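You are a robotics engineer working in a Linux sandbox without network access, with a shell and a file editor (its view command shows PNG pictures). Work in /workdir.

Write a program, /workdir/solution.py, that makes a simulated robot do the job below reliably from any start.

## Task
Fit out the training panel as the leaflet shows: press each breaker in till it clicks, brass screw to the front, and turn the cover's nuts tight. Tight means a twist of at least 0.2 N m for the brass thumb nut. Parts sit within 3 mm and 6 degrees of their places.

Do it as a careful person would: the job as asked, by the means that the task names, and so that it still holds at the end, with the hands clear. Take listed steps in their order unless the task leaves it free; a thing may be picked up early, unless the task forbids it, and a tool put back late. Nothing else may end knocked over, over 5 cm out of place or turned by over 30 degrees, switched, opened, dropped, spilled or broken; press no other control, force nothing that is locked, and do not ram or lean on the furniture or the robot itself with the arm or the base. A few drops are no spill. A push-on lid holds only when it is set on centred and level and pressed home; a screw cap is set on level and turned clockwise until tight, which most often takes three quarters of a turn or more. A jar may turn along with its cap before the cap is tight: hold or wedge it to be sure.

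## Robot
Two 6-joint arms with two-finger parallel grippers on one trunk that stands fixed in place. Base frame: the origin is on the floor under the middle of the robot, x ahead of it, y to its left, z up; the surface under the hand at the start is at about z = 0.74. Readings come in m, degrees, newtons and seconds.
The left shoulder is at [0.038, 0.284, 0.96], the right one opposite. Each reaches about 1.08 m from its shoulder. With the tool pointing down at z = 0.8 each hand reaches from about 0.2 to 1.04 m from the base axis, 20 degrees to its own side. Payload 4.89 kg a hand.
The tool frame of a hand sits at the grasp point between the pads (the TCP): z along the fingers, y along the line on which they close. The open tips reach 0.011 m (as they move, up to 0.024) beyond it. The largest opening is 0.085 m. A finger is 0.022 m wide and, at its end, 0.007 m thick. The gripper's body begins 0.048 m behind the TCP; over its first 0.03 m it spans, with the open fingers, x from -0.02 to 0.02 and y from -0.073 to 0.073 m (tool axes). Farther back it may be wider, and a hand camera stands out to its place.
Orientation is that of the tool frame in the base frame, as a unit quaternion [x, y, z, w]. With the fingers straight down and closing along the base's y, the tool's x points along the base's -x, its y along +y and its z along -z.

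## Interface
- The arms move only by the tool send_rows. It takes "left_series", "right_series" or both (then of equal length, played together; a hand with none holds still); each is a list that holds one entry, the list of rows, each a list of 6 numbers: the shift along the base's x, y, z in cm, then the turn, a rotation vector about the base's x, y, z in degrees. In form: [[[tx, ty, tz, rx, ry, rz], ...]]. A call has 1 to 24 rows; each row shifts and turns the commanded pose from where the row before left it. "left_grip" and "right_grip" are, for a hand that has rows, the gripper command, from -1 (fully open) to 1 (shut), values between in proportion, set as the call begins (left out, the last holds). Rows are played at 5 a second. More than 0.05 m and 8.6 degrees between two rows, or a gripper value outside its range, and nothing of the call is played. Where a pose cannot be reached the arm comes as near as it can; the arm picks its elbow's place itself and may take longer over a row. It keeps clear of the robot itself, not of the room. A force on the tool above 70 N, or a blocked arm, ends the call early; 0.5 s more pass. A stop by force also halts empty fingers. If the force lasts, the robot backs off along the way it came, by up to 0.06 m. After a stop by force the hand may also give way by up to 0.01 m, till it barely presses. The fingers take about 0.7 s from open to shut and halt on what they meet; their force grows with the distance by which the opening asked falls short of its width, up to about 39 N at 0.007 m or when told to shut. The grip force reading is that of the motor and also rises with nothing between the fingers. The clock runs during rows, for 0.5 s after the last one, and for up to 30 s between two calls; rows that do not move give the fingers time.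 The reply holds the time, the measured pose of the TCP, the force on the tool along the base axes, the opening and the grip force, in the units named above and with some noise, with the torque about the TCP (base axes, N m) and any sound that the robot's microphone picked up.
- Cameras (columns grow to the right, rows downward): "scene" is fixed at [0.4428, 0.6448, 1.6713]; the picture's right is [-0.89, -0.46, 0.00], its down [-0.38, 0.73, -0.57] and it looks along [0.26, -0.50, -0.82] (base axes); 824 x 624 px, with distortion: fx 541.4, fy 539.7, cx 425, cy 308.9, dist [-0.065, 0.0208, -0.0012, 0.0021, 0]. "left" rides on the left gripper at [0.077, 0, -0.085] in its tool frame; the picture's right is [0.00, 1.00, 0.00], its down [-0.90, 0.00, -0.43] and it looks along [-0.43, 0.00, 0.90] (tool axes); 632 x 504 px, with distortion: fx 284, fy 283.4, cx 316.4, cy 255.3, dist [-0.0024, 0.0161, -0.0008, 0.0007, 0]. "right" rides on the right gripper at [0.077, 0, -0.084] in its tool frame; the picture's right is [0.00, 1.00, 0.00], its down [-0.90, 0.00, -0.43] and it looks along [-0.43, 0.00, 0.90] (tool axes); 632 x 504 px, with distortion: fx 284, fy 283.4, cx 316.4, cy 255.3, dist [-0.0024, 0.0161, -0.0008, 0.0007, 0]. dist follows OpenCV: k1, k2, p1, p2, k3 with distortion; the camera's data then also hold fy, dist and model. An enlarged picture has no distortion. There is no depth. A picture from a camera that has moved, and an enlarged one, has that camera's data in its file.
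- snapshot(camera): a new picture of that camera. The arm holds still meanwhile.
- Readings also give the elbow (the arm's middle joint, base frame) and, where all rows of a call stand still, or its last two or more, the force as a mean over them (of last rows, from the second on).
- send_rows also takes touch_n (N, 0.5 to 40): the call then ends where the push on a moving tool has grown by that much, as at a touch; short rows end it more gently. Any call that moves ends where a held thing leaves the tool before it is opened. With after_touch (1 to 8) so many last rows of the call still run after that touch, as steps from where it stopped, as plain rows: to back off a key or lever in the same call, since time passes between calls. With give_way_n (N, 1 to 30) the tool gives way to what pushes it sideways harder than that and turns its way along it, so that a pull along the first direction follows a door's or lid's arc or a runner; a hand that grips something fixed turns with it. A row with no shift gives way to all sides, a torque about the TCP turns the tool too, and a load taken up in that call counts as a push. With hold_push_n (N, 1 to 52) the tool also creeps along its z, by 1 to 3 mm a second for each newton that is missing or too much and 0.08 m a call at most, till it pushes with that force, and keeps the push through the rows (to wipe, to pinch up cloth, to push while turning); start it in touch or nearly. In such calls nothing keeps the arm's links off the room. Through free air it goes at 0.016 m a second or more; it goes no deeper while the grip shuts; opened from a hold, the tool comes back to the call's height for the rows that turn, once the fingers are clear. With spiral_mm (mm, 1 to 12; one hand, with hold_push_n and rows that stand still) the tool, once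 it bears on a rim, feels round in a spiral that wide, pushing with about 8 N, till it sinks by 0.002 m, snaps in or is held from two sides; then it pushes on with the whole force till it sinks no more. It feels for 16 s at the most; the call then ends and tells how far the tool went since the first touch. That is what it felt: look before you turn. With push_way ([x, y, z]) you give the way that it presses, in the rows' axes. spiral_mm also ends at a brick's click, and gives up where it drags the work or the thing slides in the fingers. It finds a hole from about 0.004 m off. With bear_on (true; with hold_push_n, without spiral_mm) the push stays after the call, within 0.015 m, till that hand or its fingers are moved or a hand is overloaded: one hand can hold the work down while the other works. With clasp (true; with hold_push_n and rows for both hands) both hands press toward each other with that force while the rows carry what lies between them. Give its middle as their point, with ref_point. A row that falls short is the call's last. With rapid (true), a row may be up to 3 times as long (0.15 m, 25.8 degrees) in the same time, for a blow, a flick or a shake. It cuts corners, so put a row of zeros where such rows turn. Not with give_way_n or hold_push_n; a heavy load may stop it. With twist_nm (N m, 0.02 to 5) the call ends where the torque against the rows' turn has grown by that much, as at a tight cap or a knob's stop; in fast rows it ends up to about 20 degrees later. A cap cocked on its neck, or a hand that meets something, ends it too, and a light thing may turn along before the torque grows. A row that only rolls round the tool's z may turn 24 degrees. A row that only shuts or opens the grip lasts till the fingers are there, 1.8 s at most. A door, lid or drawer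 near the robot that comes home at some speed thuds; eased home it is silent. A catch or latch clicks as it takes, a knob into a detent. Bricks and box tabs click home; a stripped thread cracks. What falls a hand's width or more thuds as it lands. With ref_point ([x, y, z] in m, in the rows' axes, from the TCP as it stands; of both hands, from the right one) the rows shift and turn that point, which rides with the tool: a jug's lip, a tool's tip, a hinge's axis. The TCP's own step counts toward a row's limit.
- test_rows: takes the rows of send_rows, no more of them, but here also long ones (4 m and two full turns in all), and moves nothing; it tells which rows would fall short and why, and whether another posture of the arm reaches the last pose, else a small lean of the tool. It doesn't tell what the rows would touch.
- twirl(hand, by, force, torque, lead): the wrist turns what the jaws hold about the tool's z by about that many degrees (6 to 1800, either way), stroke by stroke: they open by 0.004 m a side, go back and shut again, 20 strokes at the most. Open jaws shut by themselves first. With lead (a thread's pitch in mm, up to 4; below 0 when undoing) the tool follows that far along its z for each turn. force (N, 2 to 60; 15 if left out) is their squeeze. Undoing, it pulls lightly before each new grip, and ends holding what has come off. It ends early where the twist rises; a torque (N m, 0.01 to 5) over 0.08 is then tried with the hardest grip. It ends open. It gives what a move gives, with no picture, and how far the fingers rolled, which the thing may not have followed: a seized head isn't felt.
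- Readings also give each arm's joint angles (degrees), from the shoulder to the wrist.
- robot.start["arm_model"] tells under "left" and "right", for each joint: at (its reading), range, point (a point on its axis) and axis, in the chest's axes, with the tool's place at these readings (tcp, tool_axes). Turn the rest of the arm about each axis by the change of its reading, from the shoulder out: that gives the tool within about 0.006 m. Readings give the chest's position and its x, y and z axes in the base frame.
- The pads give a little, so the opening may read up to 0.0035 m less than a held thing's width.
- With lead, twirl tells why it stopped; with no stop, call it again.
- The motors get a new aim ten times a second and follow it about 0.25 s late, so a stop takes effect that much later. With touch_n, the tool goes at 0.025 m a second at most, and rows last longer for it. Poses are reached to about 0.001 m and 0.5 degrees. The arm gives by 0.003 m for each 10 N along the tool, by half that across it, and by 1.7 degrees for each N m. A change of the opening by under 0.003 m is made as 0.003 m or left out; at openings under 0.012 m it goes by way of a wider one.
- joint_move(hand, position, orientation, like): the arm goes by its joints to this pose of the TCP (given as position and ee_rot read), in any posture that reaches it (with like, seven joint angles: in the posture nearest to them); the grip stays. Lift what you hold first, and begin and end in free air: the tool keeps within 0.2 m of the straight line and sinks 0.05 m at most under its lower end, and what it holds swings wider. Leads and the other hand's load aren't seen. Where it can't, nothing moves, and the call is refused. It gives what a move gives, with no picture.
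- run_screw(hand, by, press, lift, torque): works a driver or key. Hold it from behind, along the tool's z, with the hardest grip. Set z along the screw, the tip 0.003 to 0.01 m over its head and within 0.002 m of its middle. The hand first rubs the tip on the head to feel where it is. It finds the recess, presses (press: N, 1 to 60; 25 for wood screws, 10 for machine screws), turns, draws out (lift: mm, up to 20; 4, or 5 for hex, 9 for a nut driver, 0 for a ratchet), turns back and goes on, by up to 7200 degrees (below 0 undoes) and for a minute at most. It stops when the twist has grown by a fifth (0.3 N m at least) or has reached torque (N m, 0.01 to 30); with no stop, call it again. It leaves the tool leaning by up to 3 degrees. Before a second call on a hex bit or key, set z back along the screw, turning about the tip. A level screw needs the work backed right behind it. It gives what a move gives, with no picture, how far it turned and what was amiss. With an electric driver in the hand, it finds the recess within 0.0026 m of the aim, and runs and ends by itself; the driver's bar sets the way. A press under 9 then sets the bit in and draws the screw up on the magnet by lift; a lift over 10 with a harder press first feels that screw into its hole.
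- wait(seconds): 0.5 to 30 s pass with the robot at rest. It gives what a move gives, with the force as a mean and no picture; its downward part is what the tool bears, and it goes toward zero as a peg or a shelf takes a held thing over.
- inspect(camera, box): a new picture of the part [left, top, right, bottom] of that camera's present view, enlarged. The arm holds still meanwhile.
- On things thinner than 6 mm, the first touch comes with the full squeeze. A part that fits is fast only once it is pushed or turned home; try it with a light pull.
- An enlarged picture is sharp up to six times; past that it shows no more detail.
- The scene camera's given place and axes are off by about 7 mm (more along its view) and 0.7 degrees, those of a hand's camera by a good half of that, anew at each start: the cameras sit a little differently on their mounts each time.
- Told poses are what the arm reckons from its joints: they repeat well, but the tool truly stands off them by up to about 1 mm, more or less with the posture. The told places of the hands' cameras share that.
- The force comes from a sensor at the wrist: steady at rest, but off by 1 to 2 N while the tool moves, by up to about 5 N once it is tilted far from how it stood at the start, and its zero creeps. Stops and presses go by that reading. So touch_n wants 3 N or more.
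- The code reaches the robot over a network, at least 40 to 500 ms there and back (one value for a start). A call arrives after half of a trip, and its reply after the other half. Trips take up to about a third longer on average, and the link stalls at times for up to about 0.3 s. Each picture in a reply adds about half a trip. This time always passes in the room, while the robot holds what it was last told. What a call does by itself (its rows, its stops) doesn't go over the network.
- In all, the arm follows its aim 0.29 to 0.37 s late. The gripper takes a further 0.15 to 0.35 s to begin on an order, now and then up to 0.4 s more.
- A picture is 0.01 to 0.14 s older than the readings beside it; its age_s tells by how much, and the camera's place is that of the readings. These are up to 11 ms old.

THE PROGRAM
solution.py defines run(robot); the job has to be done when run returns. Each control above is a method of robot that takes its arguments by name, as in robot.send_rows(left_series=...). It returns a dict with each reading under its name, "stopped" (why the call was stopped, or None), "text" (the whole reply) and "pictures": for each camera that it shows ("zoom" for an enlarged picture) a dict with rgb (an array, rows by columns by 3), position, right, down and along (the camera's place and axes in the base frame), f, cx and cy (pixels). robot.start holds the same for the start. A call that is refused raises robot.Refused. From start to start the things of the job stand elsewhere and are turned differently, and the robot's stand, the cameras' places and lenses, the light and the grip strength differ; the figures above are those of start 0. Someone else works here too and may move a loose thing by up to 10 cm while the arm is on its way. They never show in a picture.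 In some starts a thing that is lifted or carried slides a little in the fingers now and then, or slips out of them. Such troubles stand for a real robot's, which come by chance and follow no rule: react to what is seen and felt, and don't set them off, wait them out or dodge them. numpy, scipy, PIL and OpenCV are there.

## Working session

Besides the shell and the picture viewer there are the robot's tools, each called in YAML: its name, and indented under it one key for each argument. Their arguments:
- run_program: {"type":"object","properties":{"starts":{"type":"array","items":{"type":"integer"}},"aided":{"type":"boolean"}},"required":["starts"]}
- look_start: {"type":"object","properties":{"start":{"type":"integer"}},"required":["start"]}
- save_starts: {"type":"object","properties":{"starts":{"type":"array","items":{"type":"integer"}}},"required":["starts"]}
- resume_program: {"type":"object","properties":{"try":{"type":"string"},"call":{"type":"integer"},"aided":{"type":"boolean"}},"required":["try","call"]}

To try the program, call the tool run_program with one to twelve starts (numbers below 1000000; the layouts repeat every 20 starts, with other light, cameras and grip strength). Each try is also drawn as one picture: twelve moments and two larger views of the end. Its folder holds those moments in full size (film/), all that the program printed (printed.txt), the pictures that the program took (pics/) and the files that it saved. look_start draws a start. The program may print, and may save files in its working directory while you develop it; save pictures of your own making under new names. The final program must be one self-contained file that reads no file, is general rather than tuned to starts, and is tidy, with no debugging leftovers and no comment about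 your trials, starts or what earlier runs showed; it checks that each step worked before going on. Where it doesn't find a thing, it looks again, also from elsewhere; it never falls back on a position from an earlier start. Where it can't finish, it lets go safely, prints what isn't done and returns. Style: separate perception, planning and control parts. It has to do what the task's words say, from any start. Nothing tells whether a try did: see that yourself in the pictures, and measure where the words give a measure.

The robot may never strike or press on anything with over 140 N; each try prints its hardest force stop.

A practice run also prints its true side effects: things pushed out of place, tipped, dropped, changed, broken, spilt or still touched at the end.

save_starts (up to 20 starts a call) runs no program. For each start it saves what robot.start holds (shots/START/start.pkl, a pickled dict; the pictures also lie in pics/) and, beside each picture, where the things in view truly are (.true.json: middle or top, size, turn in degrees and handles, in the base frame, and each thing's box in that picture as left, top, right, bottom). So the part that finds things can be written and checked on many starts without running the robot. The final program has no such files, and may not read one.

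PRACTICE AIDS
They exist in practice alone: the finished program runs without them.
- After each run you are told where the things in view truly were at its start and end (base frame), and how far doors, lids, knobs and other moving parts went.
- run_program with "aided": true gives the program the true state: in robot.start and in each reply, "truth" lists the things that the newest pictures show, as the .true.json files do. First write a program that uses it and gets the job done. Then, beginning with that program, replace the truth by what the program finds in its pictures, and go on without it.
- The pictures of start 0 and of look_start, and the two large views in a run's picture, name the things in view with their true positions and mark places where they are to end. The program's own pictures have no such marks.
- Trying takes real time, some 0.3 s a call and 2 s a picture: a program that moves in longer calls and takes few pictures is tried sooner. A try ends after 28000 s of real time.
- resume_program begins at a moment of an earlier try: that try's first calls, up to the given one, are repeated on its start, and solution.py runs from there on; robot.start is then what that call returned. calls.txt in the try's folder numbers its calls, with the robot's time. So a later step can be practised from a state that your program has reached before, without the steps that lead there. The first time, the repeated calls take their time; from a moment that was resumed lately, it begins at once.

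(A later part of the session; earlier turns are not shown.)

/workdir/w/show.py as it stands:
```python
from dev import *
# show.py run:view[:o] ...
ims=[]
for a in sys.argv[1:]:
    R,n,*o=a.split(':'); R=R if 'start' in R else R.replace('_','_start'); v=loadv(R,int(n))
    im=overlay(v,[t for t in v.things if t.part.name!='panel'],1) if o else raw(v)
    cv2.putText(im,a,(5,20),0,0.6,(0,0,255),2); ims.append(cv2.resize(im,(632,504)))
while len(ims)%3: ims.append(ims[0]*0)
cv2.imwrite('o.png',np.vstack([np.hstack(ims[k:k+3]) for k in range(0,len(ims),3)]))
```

run_program:
  starts: [56,41,45,49,54,46]

```text
start 56: the program ran to its end; ended at 1937 s after 697 calls; force stops 0; side effects: none; picture: runs/017_start56/film.png
truly, at the start (base frame, m): training panel middle [0.733, -0.018, 0.776], turned -91.0 degrees; neutral bar middle [0.7, 0.232, 0.762], turned 0.0 degrees; ground bar middle [0.7, 0.188, 0.762], turned 0.0 degrees; panel cover middle [0.775, 0.344, 0.774], turned 0.0 degrees; main breaker middle [0.837, -0.296, 0.775], turned -27.0 degrees; twenty amp breaker middle [0.689, -0.299, 0.783], turned -101.0 degrees; fifteen amp breaker middle [0.788, -0.417, 0.783], turned -101.0 degrees; ground fault breaker middle [0.778, -0.472, 0.783], turned -101.0 degrees; fifteen amp breaker middle [0.799, -0.362, 0.783], turned -101.0 degrees; twenty amp breaker middle [0.669, -0.401, 0.783], turned -101.0 degrees; twenty amp breaker middle [0.698, -0.247, 0.783], turned -101.0 degrees; ground fault breaker middle [0.679, -0.35, 0.783], turned -101.0 degrees; fifteen amp breaker middle [0.66, -0.452, 0.783], turned -101.0 degrees; brass thumb nut middle [0.81, 0.21, 0.759], turned -90.0 degrees; brass thumb nut middle [0.88, 0.21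, 0.759], turned -90.0 degrees; breaker board middle [0.74, -0.361, 0.744], turned -101.0 degrees
truly, at the end (base frame, m): training panel middle [0.733, -0.018, 0.776], turned -91.0 degrees; neutral bar middle [0.797, 0.062, 0.761], turned 89.0 degrees; ground bar middle [0.669, -0.099, 0.761], turned 89.0 degrees; panel cover middle [0.734, -0.018, 0.812], turned -91.0 degrees; main breaker middle [0.736, 0.108, 0.784], turned -91.0 degrees; twenty amp breaker middle [0.732, -0.074, 0.784], turned -91.0 degrees; fifteen amp breaker middle [0.733, -0.046, 0.784], turned -91.0 degrees; ground fault breaker middle [0.731, -0.13, 0.784], turned -91.0 degrees; fifteen amp breaker middle [0.735, 0.038, 0.784], turned -91.0 degrees; twenty amp breaker middle [0.732, -0.102, 0.784], turned -91.0 degrees; twenty amp breaker middle [0.735, 0.066, 0.784], turned -91.0 degrees; ground fault breaker middle [0.734, 0.01, 0.784], turned -91.0 degrees; fifteen amp breaker middle [0.731, -0.158, 0.784], turned -91.0 degrees; brass thumb nut middle [0.671, -0.017, 0.809], turned -111.0 degrees; brass thumb nut middle [0.795, -0.019, 0.809], turned -127.0 degrees; folded blue t-shirt middle [0.554, 0.756, 0.769], turned -89.0 degrees
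Looking again: dropped on purpose.
Looking again: the ground bar slipped from the grip.
Looking again: the ground bar slipped from the grip.
Looking again: dropped on purpose.
Looking again: dropped on purpose.
Looking again: dropped on purpose.
Looking again: dropped on purpose.
Looking again: the red breaker slipped from the grip.
The panel is fitted out.

start 41: the program ran to its end; ended at 1701 s after 544 calls; force stops 0; side effects: none; picture: runs/017_start41/film.png
truly, at the start (base frame, m): training panel middle [0.684, 0.116, 0.776], turned -83.0 degrees; neutral bar middle [0.65, 0.382, 0.762], turned 0.0 degrees; ground bar middle [0.65, 0.338, 0.762], turned 0.0 degrees; panel cover middle [0.725, 0.494, 0.774], turned 0.0 degrees; main breaker middle [0.753, -0.118, 0.783], turned -90.0 degrees; twenty amp breaker middle [0.633, -0.154, 0.783], turned -90.0 degrees; fifteen amp breaker middle [0.743, -0.258, 0.761], turned -97.0 degrees; ground fault breaker middle [0.753, -0.308, 0.783], turned -90.0 degrees; fifteen amp breaker middle [0.753, -0.196, 0.783], turned -90.0 degrees; twenty amp breaker middle [0.633, -0.258, 0.783], turned -90.0 degrees; twenty amp breaker middle [0.633, -0.102, 0.783], turned -90.0 degrees; ground fault breaker middle [0.633, -0.206, 0.783], turned -90.0 degrees; fifteen amp breaker middle [0.642, -0.317, 0.761], turned -93.0 degrees; brass thumb nut middle [0.76, 0.36, 0.759], turned -90.0 degrees; brass thumb nut middle [0.841, 0.365, 0.759], turned 115.0 degrees; cover board middle [0.725, 0.446, 0.749], turned -90.0 degrees
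truly, at the end (base frame, m): training panel middle [0.684, 0.116, 0.776], turned -83.0 degrees; neutral bar middle [0.736, 0.206, 0.761], turned -83.0 degrees; ground bar middle [0.633, 0.027, 0.761], turned 97.0 degrees; panel cover middle [0.685, 0.116, 0.812], turned -83.0 degrees; main breaker middle [0.669, 0.241, 0.784], turned -83.0 degrees; twenty amp breaker middle [0.674, 0.2, 0.784], turned -83.0 degrees; fifteen amp breaker middle [0.702, -0.023, 0.784], turned -83.0 degrees; ground fault breaker middle [0.698, 0.005, 0.784], turned -83.0 degrees; fifteen amp breaker middle [0.677, 0.172, 0.784], turned -83.0 degrees; twenty amp breaker middle [0.695, 0.033, 0.784], turned -83.0 degrees; twenty amp breaker middle [0.691, 0.061, 0.784], turned -83.0 degrees; ground fault breaker middle [0.681, 0.144, 0.784], turned -83.0 degrees; fifteen amp breaker middle [0.688, 0.088, 0.784], turned -83.0 degrees; brass thumb nut middle [0.623, 0.108, 0.809], turned -123.0 degrees; brass thumb nut middle [0.746, 0.124, 0.809], turned 87.0 degrees; cover board middle [0.725, 0.446, 0.749], turned -90.0 degrees
Looking again: the fingers did not close on the ground bar.
Looking again: dropped on purpose.
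Looking again: the yellow breaker slipped from the grip.
Looking again: dropped on purpose.
Looking again: dropped on purpose.
The panel is fitted out.

start 45: the program ran to its end; ended at 2297 s after 765 calls; force stops 0; side effects: none; picture: runs/017_start45/film.png
truly, at the start (base frame, m): training panel middle [0.563, -0.03, 0.776], turned 161.0 degrees; neutral bar middle [0.545, 0.278, 0.762], turned 1.0 degrees; ground bar middle [0.423, 0.204, 0.753], turned -7.0 degrees; panel cover middle [0.618, 0.391, 0.774], turned 1.0 degrees; main breaker middle [0.661, -0.233, 0.783], turned -91.0 degrees; twenty amp breaker middle [0.541, -0.268, 0.783], turned -91.0 degrees; fifteen amp breaker middle [0.659, -0.367, 0.783], turned -91.0 degrees; ground fault breaker middle [0.659, -0.423, 0.783], turned -91.0 degrees; fifteen amp breaker middle [0.66, -0.311, 0.783], turned -91.0 degrees; twenty amp breaker middle [0.539, -0.372, 0.783], turned -91.0 degrees; twenty amp breaker middle [0.541, -0.216, 0.783], turned -91.0 degrees; ground fault breaker middle [0.54, -0.32, 0.783], turned -91.0 degrees; fifteen amp breaker middle [0.518, -0.438, 0.761], turned -105.0 degrees; brass thumb nut middle [0.655, 0.258, 0.759], turned -89.0 degrees; brass thumb nut middle [0.725, 0.258, 0.759], turned -89.0 degrees; breaker board middle [0.602, -0.32, 0.744], turned -91.0 degrees
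truly, at the end (base frame, m): training panel middle [0.563, -0.03, 0.776], turned 161.0 degrees; neutral bar middle [0.621, -0.114, 0.761], turned -19.0 degrees; ground bar middle [0.505, 0.056, 0.761], turned -19.0 degrees; panel cover middle [0.563, -0.03, 0.812], turned -19.0 degrees; main breaker middle [0.682, -0.07, 0.784], turned 161.0 degrees; twenty amp breaker middle [0.483, -0.003, 0.784], turned 161.0 degrees; fifteen amp breaker middle [0.537, -0.021, 0.784], turned 161.0 degrees; ground fault breaker middle [0.457, 0.006, 0.784], turned 161.0 degrees; fifteen amp breaker middle [0.616, -0.048, 0.784], turned 161.0 degrees; twenty amp breaker middle [0.643, -0.057, 0.784], turned 161.0 degrees; twenty amp breaker middle [0.51, -0.012, 0.784], turned 161.0 degrees; ground fault breaker middle [0.59, -0.039, 0.784], turned 162.0 degrees; fifteen amp breaker middle [0.43, 0.015, 0.784], turned 161.0 degrees; brass thumb nut middle [0.543, -0.088, 0.809], turned -130.0 degrees; brass thumb nut middle [0.583, 0.029, 0.809], turned -175.0 degrees; cover board middle [0.619, 0.343, 0.749], turned -89.0 degrees
Looking again: dropped on purpose.
Looking again: the main breaker slipped from the grip.
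Looking again: dropped on purpose.
Looking again: the main breaker slipped from the grip.
Looking again: the red breaker slipped from the grip.
Looking again: dropped on purpose.
Looking again: dropped on purpose.
Looking again: dropped on purpose.
Looking again: dropped on purpose.
The panel is fitted out.

start 49: the program ran to its end; ended at 2181 s after 685 calls; force stops 0; side effects: none; picture: runs/017_start49/film.png
truly, at the start (base frame, m): training panel middle [0.668, 0.083, 0.776], turned -93.0 degrees; neutral bar middle [0.65, 0.332, 0.762], turned 0.0 degrees; ground bar middle [0.65, 0.288, 0.762], turned 0.0 degrees; panel cover middle [0.725, 0.444, 0.774], turned 0.0 degrees; main breaker middle [0.756, -0.189, 0.783], turned -92.0 degrees; twenty amp breaker middle [0.635, -0.221, 0.783], turned -92.0 degrees; fifteen amp breaker middle [0.752, -0.323, 0.783], turned -92.0 degrees; ground fault breaker middle [0.75, -0.379, 0.783], turned -92.0 degrees; fifteen amp breaker middle [0.754, -0.267, 0.783], turned -92.0 degrees; twenty amp breaker middle [0.632, -0.325, 0.783], turned -92.0 degrees; twenty amp breaker middle [0.62, -0.149, 0.761], turned 95.0 degrees; ground fault breaker middle [0.633, -0.273, 0.783], turned -92.0 degrees; fifteen amp breaker middle [0.63, -0.377, 0.783], turned -92.0 degrees; brass thumb nut middle [0.76, 0.31, 0.759], turned -90.0 degrees; brass thumb nut middle [0.83, 0.31, 0.759], turned -90.0 degrees; breaker board middle [0.695, -0.275, 0.744], turned -92.0 degrees
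truly, at the end (base frame, m): training panel middle [0.668, 0.083, 0.776], turned -93.0 degrees; neutral bar middle [0.733, 0.162, 0.761], turned -93.0 degrees; ground bar middle [0.602, 0.004, 0.761], turned -93.0 degrees; panel cover middle [0.758, 0.17, 0.8], turned -93.0 degrees; main breaker middle [0.673, 0.209, 0.784], turned -93.0 degrees; twenty amp breaker middle [0.671, 0.167, 0.784], turned -93.0 degrees; fifteen amp breaker middle [0.666, 0.055, 0.784], turned -92.0 degrees; ground fault breaker middle [0.663, -0.029, 0.784], turned -93.0 degrees; fifteen amp breaker middle [0.67, 0.139, 0.784], turned -92.0 degrees; twenty amp breaker middle [0.665, 0.027, 0.784], turned -92.0 degrees; twenty amp breaker middle [0.664, -0.001, 0.784], turned -93.0 degrees; ground fault breaker middle [0.669, 0.111, 0.784], turned -92.0 degrees; fifteen amp breaker middle [0.661, -0.057, 0.784], turned -92.0 degrees; brass thumb nut middle [0.76, 0.31, 0.759], turned -90.0 degrees; brass thumb nut middle [0.839, 0.308, 0.759], turned -80.0 degrees
Looking again: dropped on purpose.
Looking again: dropped on purpose.
Looking again: dropped on purpose.
Looking again: dropped on purpose.
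Looking again: no way is seen to bring the cover.
Looking again: no way is seen to bring the cover.
Looking again: no way is seen to bring the cover.
Looking again: no way is seen to bring the cover.
Looking again: no way is seen to bring the cover.
Not done: cover, thumb nut, thumb nut

start 54: the program ran to its end; ended at 1937 s after 577 calls; force stops 0; side effects: none; picture: runs/017_start54/film.png
truly, at the start (base frame, m): training panel middle [0.748, 0.067, 0.776], turned -88.0 degrees; neutral bar middle [0.752, 0.335, 0.762], turned -179.0 degrees; ground bar middle [0.748, 0.281, 0.762], turned 4.0 degrees; panel cover middle [0.812, 0.442, 0.774], turned 4.0 degrees; main breaker middle [0.866, -0.183, 0.783], turned -93.0 degrees; twenty amp breaker middle [0.744, -0.214, 0.783], turned -93.0 degrees; fifteen amp breaker middle [0.86, -0.317, 0.783], turned -93.0 degrees; ground fault breaker middle [0.872, -0.378, 0.761], turned 20.0 degrees; fifteen amp breaker middle [0.862, -0.261, 0.783], turned -93.0 degrees; twenty amp breaker middle [0.74, -0.318, 0.783], turned -93.0 degrees; twenty amp breaker middle [0.746, -0.162, 0.783], turned -93.0 degrees; ground fault breaker middle [0.742, -0.266, 0.783], turned -93.0 degrees; fifteen amp breaker middle [0.737, -0.37, 0.783], turned -93.0 degrees; brass thumb nut middle [0.856, 0.311, 0.759], turned -86.0 degrees; brass thumb nut middle [0.936, 0.306, 0.759], turned 42.0 degrees; breaker board middle [0.804, -0.268, 0.744], turned -93.0 degrees
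truly, at the end (base frame, m): training panel middle [0.748, 0.067, 0.776], turned -88.0 degrees; neutral bar middle [0.795, 0.151, 0.764], turned 92.0 degrees; ground bar middle [0.689, -0.016, 0.761], turned -88.0 degrees; panel cover middle [0.812, 0.442, 0.774], turned 4.0 degrees; main breaker middle [0.866, -0.183, 0.783], turned -93.0 degrees; twenty amp breaker middle [0.744, -0.214, 0.783], turned -93.0 degrees; fifteen amp breaker middle [0.86, -0.317, 0.783], turned -93.0 degrees; ground fault breaker middle [0.872, -0.378, 0.761], turned 20.0 degrees; fifteen amp breaker middle [0.862, -0.261, 0.783], turned -93.0 degrees; twenty amp breaker middle [0.74, -0.318, 0.783], turned -93.0 degrees; twenty amp breaker middle [0.746, -0.162, 0.783], turned -93.0 degrees; ground fault breaker middle [0.742, -0.266, 0.783], turned -93.0 degrees; fifteen amp breaker middle [0.737, -0.37, 0.783], turned -93.0 degrees; brass thumb nut middle [0.856, 0.311, 0.759], turned -86.0 degrees; brass thumb nut middle [0.936, 0.306, 0.759], turned 42.0 degrees
Looking again: dropped on purpose.
Looking again: dropped on purpose.
Looking again: no way is seen to bring the neutral bar.
Looking again: no way is seen to bring the neutral bar.
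Looking again: no way is seen to bring the neutral bar.
Looking again: the fingers did not close on the neutral bar.
Looking again: no way is seen to bring the neutral bar.
Looking again: no way is seen to bring the neutral bar.
Not done: neutral bar, main breaker, red breaker, blue breaker, yellow breaker, blue breaker, red breaker, red breaker, yellow breaker, blue breaker, cover, thumb nut, thumb nut

start 46: the program ran to its end; ended at 2445 s after 906 calls; force stops 0; side effects: none; picture: runs/017_start46/film.png
truly, at the start (base frame, m): training panel middle [0.736, 0.071, 0.776], turned 73.0 degrees; neutral bar middle [0.667, 0.326, 0.762], turned 5.0 degrees; ground bar middle [0.7, 0.288, 0.762], turned 0.0 degrees; panel cover middle [0.775, 0.444, 0.774], turned 0.0 degrees; main breaker middle [0.78, -0.202, 0.783], turned -77.0 degrees; twenty amp breaker middle [0.671, -0.264, 0.783], turned -77.0 degrees; fifteen amp breaker middle [0.81, -0.333, 0.783], turned -77.0 degrees; ground fault breaker middle [0.825, -0.407, 0.761], turned -114.0 degrees; fifteen amp breaker middle [0.798, -0.278, 0.783], turned -77.0 degrees; twenty amp breaker middle [0.695, -0.365, 0.783], turned -77.0 degrees; twenty amp breaker middle [0.66, -0.213, 0.783], turned -77.0 degrees; ground fault breaker middle [0.683, -0.315, 0.783], turned -77.0 degrees; fifteen amp breaker middle [0.725, -0.418, 0.761], turned -162.0 degrees; brass thumb nut middle [0.81, 0.31, 0.759], turned -90.0 degrees; brass thumb nut middle [0.896, 0.325, 0.759], turned -32.0 degrees; breaker board middle [0.743, -0.301, 0.744], turned -77.0 degrees
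truly, at the end (base frame, m): training panel middle [0.736, 0.071, 0.776], turned 73.0 degrees; neutral bar middle [0.653, 0.011, 0.761], turned 73.0 degrees; ground bar middle [0.819, 0.132, 0.761], turned 73.0 degrees; panel cover middle [0.736, 0.07, 0.812], turned -107.0 degrees; main breaker middle [0.699, -0.049, 0.784], turned 73.0 degrees; twenty amp breaker middle [0.76, 0.152, 0.784], turned 73.0 degrees; fifteen amp breaker middle [0.777, 0.205, 0.784], turned 73.0 degrees; ground fault breaker middle [0.728, 0.044, 0.784], turned 73.0 degrees; fifteen amp breaker middle [0.72, 0.018, 0.784], turned 73.0 degrees; twenty amp breaker middle [0.711, -0.009, 0.784], turned 73.0 degrees; twenty amp breaker middle [0.752, 0.125, 0.784], turned 73.0 degrees; ground fault breaker middle [0.769, 0.178, 0.784], turned 73.0 degrees; fifteen amp breaker middle [0.744, 0.098, 0.784], turned 73.0 degrees; brass thumb nut middle [0.795, 0.053, 0.809], turned -165.0 degrees; brass thumb nut middle [0.677, 0.089, 0.809], turned -69.0 degrees
Looking again: dropped on purpose.
Looking again: the fingers did not close on the neutral bar.
Looking again: dropped on purpose.
Looking again: the blue breaker slipped from the grip.
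Looking again: dropped on purpose.
Looking again: the right hand met something on its way.
Looking again: dropped on purpose.
Looking again: the fingers did not close on the yellow breaker.
Looking again: the yellow breaker slipped from the grip.
Looking again: the fingers did not close on the blue breaker.
Looking again: dropped on purpose.
The panel is fitted out.
```

```bash
cd /workdir; for s in 49 54; do echo == $s; grep -E "MISHAP|anyhow|relay|DROP|MOVE None|detect cover" runs/017_start$s/log.txt | sed 's/array//g' | cut -c1-200 | tail -n 32; done
```

```text
== 49
 498 1411.1 detect cover 14.4s [(0.19, [788.0, 18.0, 774.0], 86, 0)]
 506 1457.7 anyhow cover 15s [680.  160.1 740.7] [146, 147, 148, 149] (0.23, ([768. ,   9.6, 904.3]), 'panel', ([ 69.7, 104. , 164. ]), 'tilt', 53)
 515 1494.3 anyhow cover 17s [663.5  -1.3 740.7] [150, 151, 152, 153] (0.18, ([766. , 159.8, 896. ]), 'panel', ([-80.3,  95.8, 155.6]), 'tilt', 46)
 524 1532.5 anyhow cover 16s [670.6 168.5 740.7] [154, 155, 156, 157] (0.29, ([761.1,  43. , 899.9]), 'panel', ([ 36.6,  95.7, 159.6]), 'tilt', 49)
 524 1532.5 MOVE None
 524 1532.5 MOVE None
 524 1532.5 MISHAP ('no way is seen to bring the cover',)
 548 1595.2 anyhow cover 16s [680.  160.1 740.7] [165, 166, 167, 168] (0.21, ([787.3,  19.4, 917.2]), 'panel', ([ 59.2, 122.9, 176.8]), 'tilt', 61)
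 548 1595.2 detect cover 13.4s [(0.19, [907.0, -520.0, 769.0], -180, 0)]
 556 1641.9 anyhow cover 18s [680.  160.1 740.7] [169, 170, 171, 172] (0.32, ([764.6,  32.7, 900.2]), 'panel', ([ 46.8,  99.6, 159.8]), 'tilt', 50)
 565 1680.8 anyhow cover 17s [663.5  -1.3 740.7] [173, 174, 175, 176] (0.23, ([ 759.1, -124. ,  894.4]), 'panel', ([203.6, 100.7, 154.1]), 'tilt', 52)
 574 1719.3 anyhow cover 16s [670.6 168.5 740.7] [177, 178, 179, 180] (0.23, ([724.1, -27.6, 885.3]), 'panel', ([108.7,  61.7, 144.9]), 'tilt', 131)
 582 1752.4 anyhow thumb nut 16s [760.3 310.  740.7] [181, 182, 183, 184] (0.58, ([759.9, 310.2, 759.4]), 'panel', ([-230.3,   83.3,   19. ]), 'tilt', 0)
 582 1752.4 MOVE None
 582 1752.4 MOVE None
 582 1752.4 MISHAP ('no way is seen to bring the cover',)
 606 1844.8 anyhow cover 16s [680.  160.1 740.7] [192, 193, 194, 195] (0.3, ([762.7,  43.7, 903.6]), 'panel', ([ 36.1,  97.7, 162.6]), 'tilt', 50)
 606 1844.8 detect cover 14.3s [(0.15, [598.0, -70.0, 768.0], 85, 0)]
 614 1891.6 anyhow cover 14s [680.  160.1 740.7] [196, 197, 198, 199] (0.2, ([791.9, 246.9, 901.1]), 'panel', ([-168.2,  118.4,  160.1]), 'tilt', 51)
 623 1926.7 anyhow cover 13s [663.   -1.1 740.7] [200, 201, 202, 203] (0.25, ([763.6, -84.4, 896.4]), 'panel', ([164. , 104. , 155.4]), 'tilt', 52)
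 632 1961.4 anyhow cover 12s [670.1 168.7 740.7] [204, 205, 206, 207] (0.25, ([770.1, 231.1, 903.2]), 'panel', ([-151.5,   97.3,  162.2]), 'tilt', 48)
 632 1961.4 MOVE None
 632 1961.4 MOVE None
 632 1961.4 MISHAP ('no way is seen to bring the cover',)
 658 2050.9 anyhow cover 12s [680.  160.1 740.7] [216, 217, 218, 219] (0.28, ([767.2,  39.1, 898.2]), 'panel', ([ 40.5, 101.9, 157.9]), 'tilt', 50)
 658 2050.9 detect cover 13.9s [(0.18, [594.0, -62.0, 770.0], 178, 0)]
 666 2097.0 anyhow cover 12s [680.  160.1 740.7] [220, 221, 222, 223] (0.26, ([783.9, 240.1, 901.5]), 'panel', ([-161. ,  110.3,  161.1]), 'tilt', 50)
 675 2130.2 anyhow cover 12s [663.6  -1.2 740.7] [224, 225, 226, 227] (0.18, ([709.8, 190.6, 901.4]), 'panel', ([-108.5,   38.3,  161. ]), 'tilt', 122)
 684 2163.6 anyhow cover 13s [670.6 168.7 740.7] [228, 229, 230, 231] (0.14, ([721.9,  -5.3, 917.5]), 'panel', ([ 86.7,  58.4, 177.2]), 'tilt', 56)
 684 2163.6 MOVE None
 684 2163.6 MOVE None
 684 2163.6 MISHAP ('no way is seen to bring the cover',)
== 54
 375 1215.5 anyhow neutral bar 15s [805.4 154.6 740.6] [143, 144, 145, 146] None
 384 1250.5 anyhow neutral bar 18s [750.9 -18.3 740.6] [147, 148, 149, 150] (0.4, ([785.9, 101.6, 800.3]), 'panel', ([-34. ,  38.1,  59.8]), 'tilt', 71)
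 393 1288.8 anyhow neutral bar 19s [746.5 151.6 740.6] [151, 152, 153, 154] (0.39, ([793.5, 133.3, 775.8]), 'panel', ([-65.5,  46.5,  35.3]), 'tilt', 70)
 393 1288.8 MOVE None
 393 1288.8 MOVE None
 393 1288.8 MISHAP ('no way is seen to bring the neutral bar',)
 417 1350.2 anyhow neutral bar 16s [805.4 154.6 740.6] [162, 163, 164, 165] None
 417 1350.2 detect cover 3.7s [(0.93, [812.0, 441.0, 774.0], 4, 0)]
 426 1399.8 anyhow neutral bar 17s [ 773.1 -116.3  740.6] [166, 167, 168, 169] (0.25, ([ 766.5, -127.1,  752. ]), 'panel', ([194.1,  12.8,  11.5]), 'tilt', 85)
 435 1437.5 anyhow neutral bar 16s [805.4 154.6 740.6] [170, 171, 172, 173] (0.51, ([797.3, 151.5, 760.9]), 'panel', ([-83.5,  50.7,  20.4]), 'tilt', 90)
 435 1437.5 MOVE ('left', 'neutral bar', ([797.3, 151.5, 760.9]), 'tilt', 90, 'grip', 25.5, 'lean', 15, 'relay', ([580. , 147.5, 748.6]))
 437 1457.8 MOVE ('right', 'neutral bar', ([797.5, 152.5, 757.5]), 'tilt', 90, 'grip', 25.5, 'lean', 30, 'relay', ([573.8, 170.8, 748.6]))
 445 1479.2 MISHAP ('the fingers did not close on the neutral bar',)
 470 1525.2 anyhow neutral bar 16s [798.  150.9 740.6] [183, 184, 185, 186] None
 470 1525.2 detect cover 3.5s [(0.92, [812.0, 441.0, 775.0], 4, 0)]
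 479 1574.7 anyhow blue breaker 18s [ 860.7 -317.3  740.6] [187, 188, 189, 190] (0.71, ([ 859.3, -317.4,  783.5]), 'panel', ([386.8, 100.7,  43. ]), 'tilt', 0)
 487 1607.5 anyhow neutral bar 18s [ 721.9 -111.5  740.6] [191, 192, 193, 194] (0.25, ([ 754.2, -126.3,  752.2]), 'panel', ([193. ,   0.5,  11.6]), 'tilt', 85)
 496 1645.0 anyhow neutral bar 12s [798.  150.9 740.6] [195, 196, 197, 198] None
 505 1677.5 anyhow neutral bar 13s [750.9 -18.3 740.6] [199, 200, 201, 202] (0.39, ([776.2, 111.4, 818.6]), 'panel', ([-44. ,  28.6,  78.1]), 'tilt', 68)
 514 1710.7 anyhow neutral bar 14s [746.5 151.6 740.6] [203, 204, 205, 206] (0.46, ([799.4, 153.2, 757.1]), 'panel', ([-85.3,  52.9,  16.6]), 'tilt', 69)
 514 1710.7 MOVE None
 514 1710.7 MOVE None
 514 1710.7 MISHAP ('no way is seen to bring the neutral bar',)
 540 1770.2 anyhow neutral bar 11s [798.  150.9 740.6] [215, 216, 217, 218] None
 540 1770.2 detect cover 2.6s [(0.94, [812.0, 441.0, 775.0], 4, 0)]
 549 1819.8 anyhow neutral bar 12s [ 785.1 -110.7  740.6] [219, 220, 221, 222] None
 558 1851.3 anyhow neutral bar 11s [798.  150.9 740.6] [223, 224, 225, 226] None
 567 1884.6 anyhow neutral bar 14s [750.9 -18.3 740.6] [227, 228, 229, 230] (0.4, ([776.5, 109.4, 818.3]), 'panel', ([-42. ,  28.9,  77.8]), 'tilt', 68)
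 576 1919.0 anyhow neutral bar 14s [746.5 151.6 740.6] [231, 232, 233, 234] (0.41, ([792.1, 155.6, 776.6]), 'panel', ([-87.8,  45.7,  36.1]), 'tilt', 68)
 576 1919.0 MOVE None
 576 1919.0 MOVE None
 576 1919.0 MISHAP ('no way is seen to bring the neutral bar',)
```

```bash
cd /workdir/w; python3 show.py 017_49:146 017_49:147 017_49:148 017_54:143 017_54:144 017_54:145; grep -E "MISHAP|anyhow|relay|DROP|MOVE None" ../runs/017_start54/log.txt | sed 's/array//g' | cut -c1-200 | head -n 22
```

```text
  58  169.3 DROP neutral bar 6
  59  171.2 MISHAP ('dropped on purpose',)
  87  220.8 anyhow neutral bar 17s [805.4 154.6 740.6] [31, 32, 33, 34] None
  96  269.6 anyhow red breaker 15s [ 738.9 -318.2  740.6] [35, 36, 37, 38] (0.82, ([ 739.3, -318.3,  783.1]), 'panel', ([384.9, -18.6,  42.5]), 'tilt', 0)
 105  302.6 anyhow neutral bar 10s [ 397.1 -521.8  740.6] [39, 40, 41, 42] None
 114  332.9 anyhow neutral bar 12s [805.4 154.6 740.6] [43, 44, 45, 46] (0.3, ([950.7, 109.4, 814.4]), 'panel', ([-37.4, 203.6,  73.9]), 'tilt', 55)
 123  364.4 anyhow neutral bar 13s [750.3 -18.1 740.6] [47, 48, 49, 50] (0.36, ([781. , 125.2, 805.5]), 'panel', ([-57.4,  34.4,  64.9]), 'tilt', 68)
 132  398.0 anyhow neutral bar 15s [746.  151.9 740.6] [51, 52, 53, 54] (0.42, ([799.4, 146.3, 757.2]), 'panel', ([-78.1,  53.3,  16.6]), 'tilt', 70)
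 141  433.2 DROP ground bar 26
 142  434.7 MISHAP ('dropped on purpose',)
 168  481.3 anyhow neutral bar 13s [805.4 154.6 740.6] [63, 64, 65, 66] None
 176  509.4 anyhow ground bar 15s [693.9  10.9 740.6] [67, 68, 69, 70] (0.71, ([700.3,  -1.2, 764.6]), 'panel', ([ 66.9, -49.6,  24. ]), 'tilt', 55)
 185  561.2 anyhow neutral bar 21s [ 748.6 -137.5  740.6] [71, 72, 73, 74] (0.23, ([ 763.9, -127. ,  753.6]), 'panel', ([194.2,  10.8,  13. ]), 'tilt', 90)
 194  602.7 anyhow neutral bar 17s [805.4 154.6 740.6] [75, 76, 77, 78] None
 203  639.4 anyhow neutral bar 20s [750.3 -18.1 740.6] [79, 80, 81, 82] (0.43, ([787.4, 105.5, 795.4]), 'panel', ([-37.6,  40.2,  54.8]), 'tilt', 70)
 212  679.2 anyhow neutral bar 19s [746.  151.9 740.6] [83, 84, 85, 86] (0.42, ([791.6, 155.8, 779. ]), 'panel', ([-87.8,  45.7,  38.4]), 'tilt', 69)
 212  679.2 MOVE ('right', 'ground bar', ([700.3,  -1.2, 764.6]), 'tilt', 55, 'grip', 66, 'lean', 6, 'relay', ([567.5, -20. , 748.6]))
 227  745.9 MOVE ('right', 'ground bar', ([579.8, -20.1, 748. ]), 'tilt', 90, 'grip', 66, 'lean', 30, 'relay', ([560. ,  80. , 740.6]))
 262  824.8 MOVE None
 262  824.8 MOVE None
 262  824.8 MISHAP ('no way is seen to bring the neutral bar',)
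 287  868.7 anyhow neutral bar 15s [805.4 154.6 740.6] [103, 104, 105, 106] None
```

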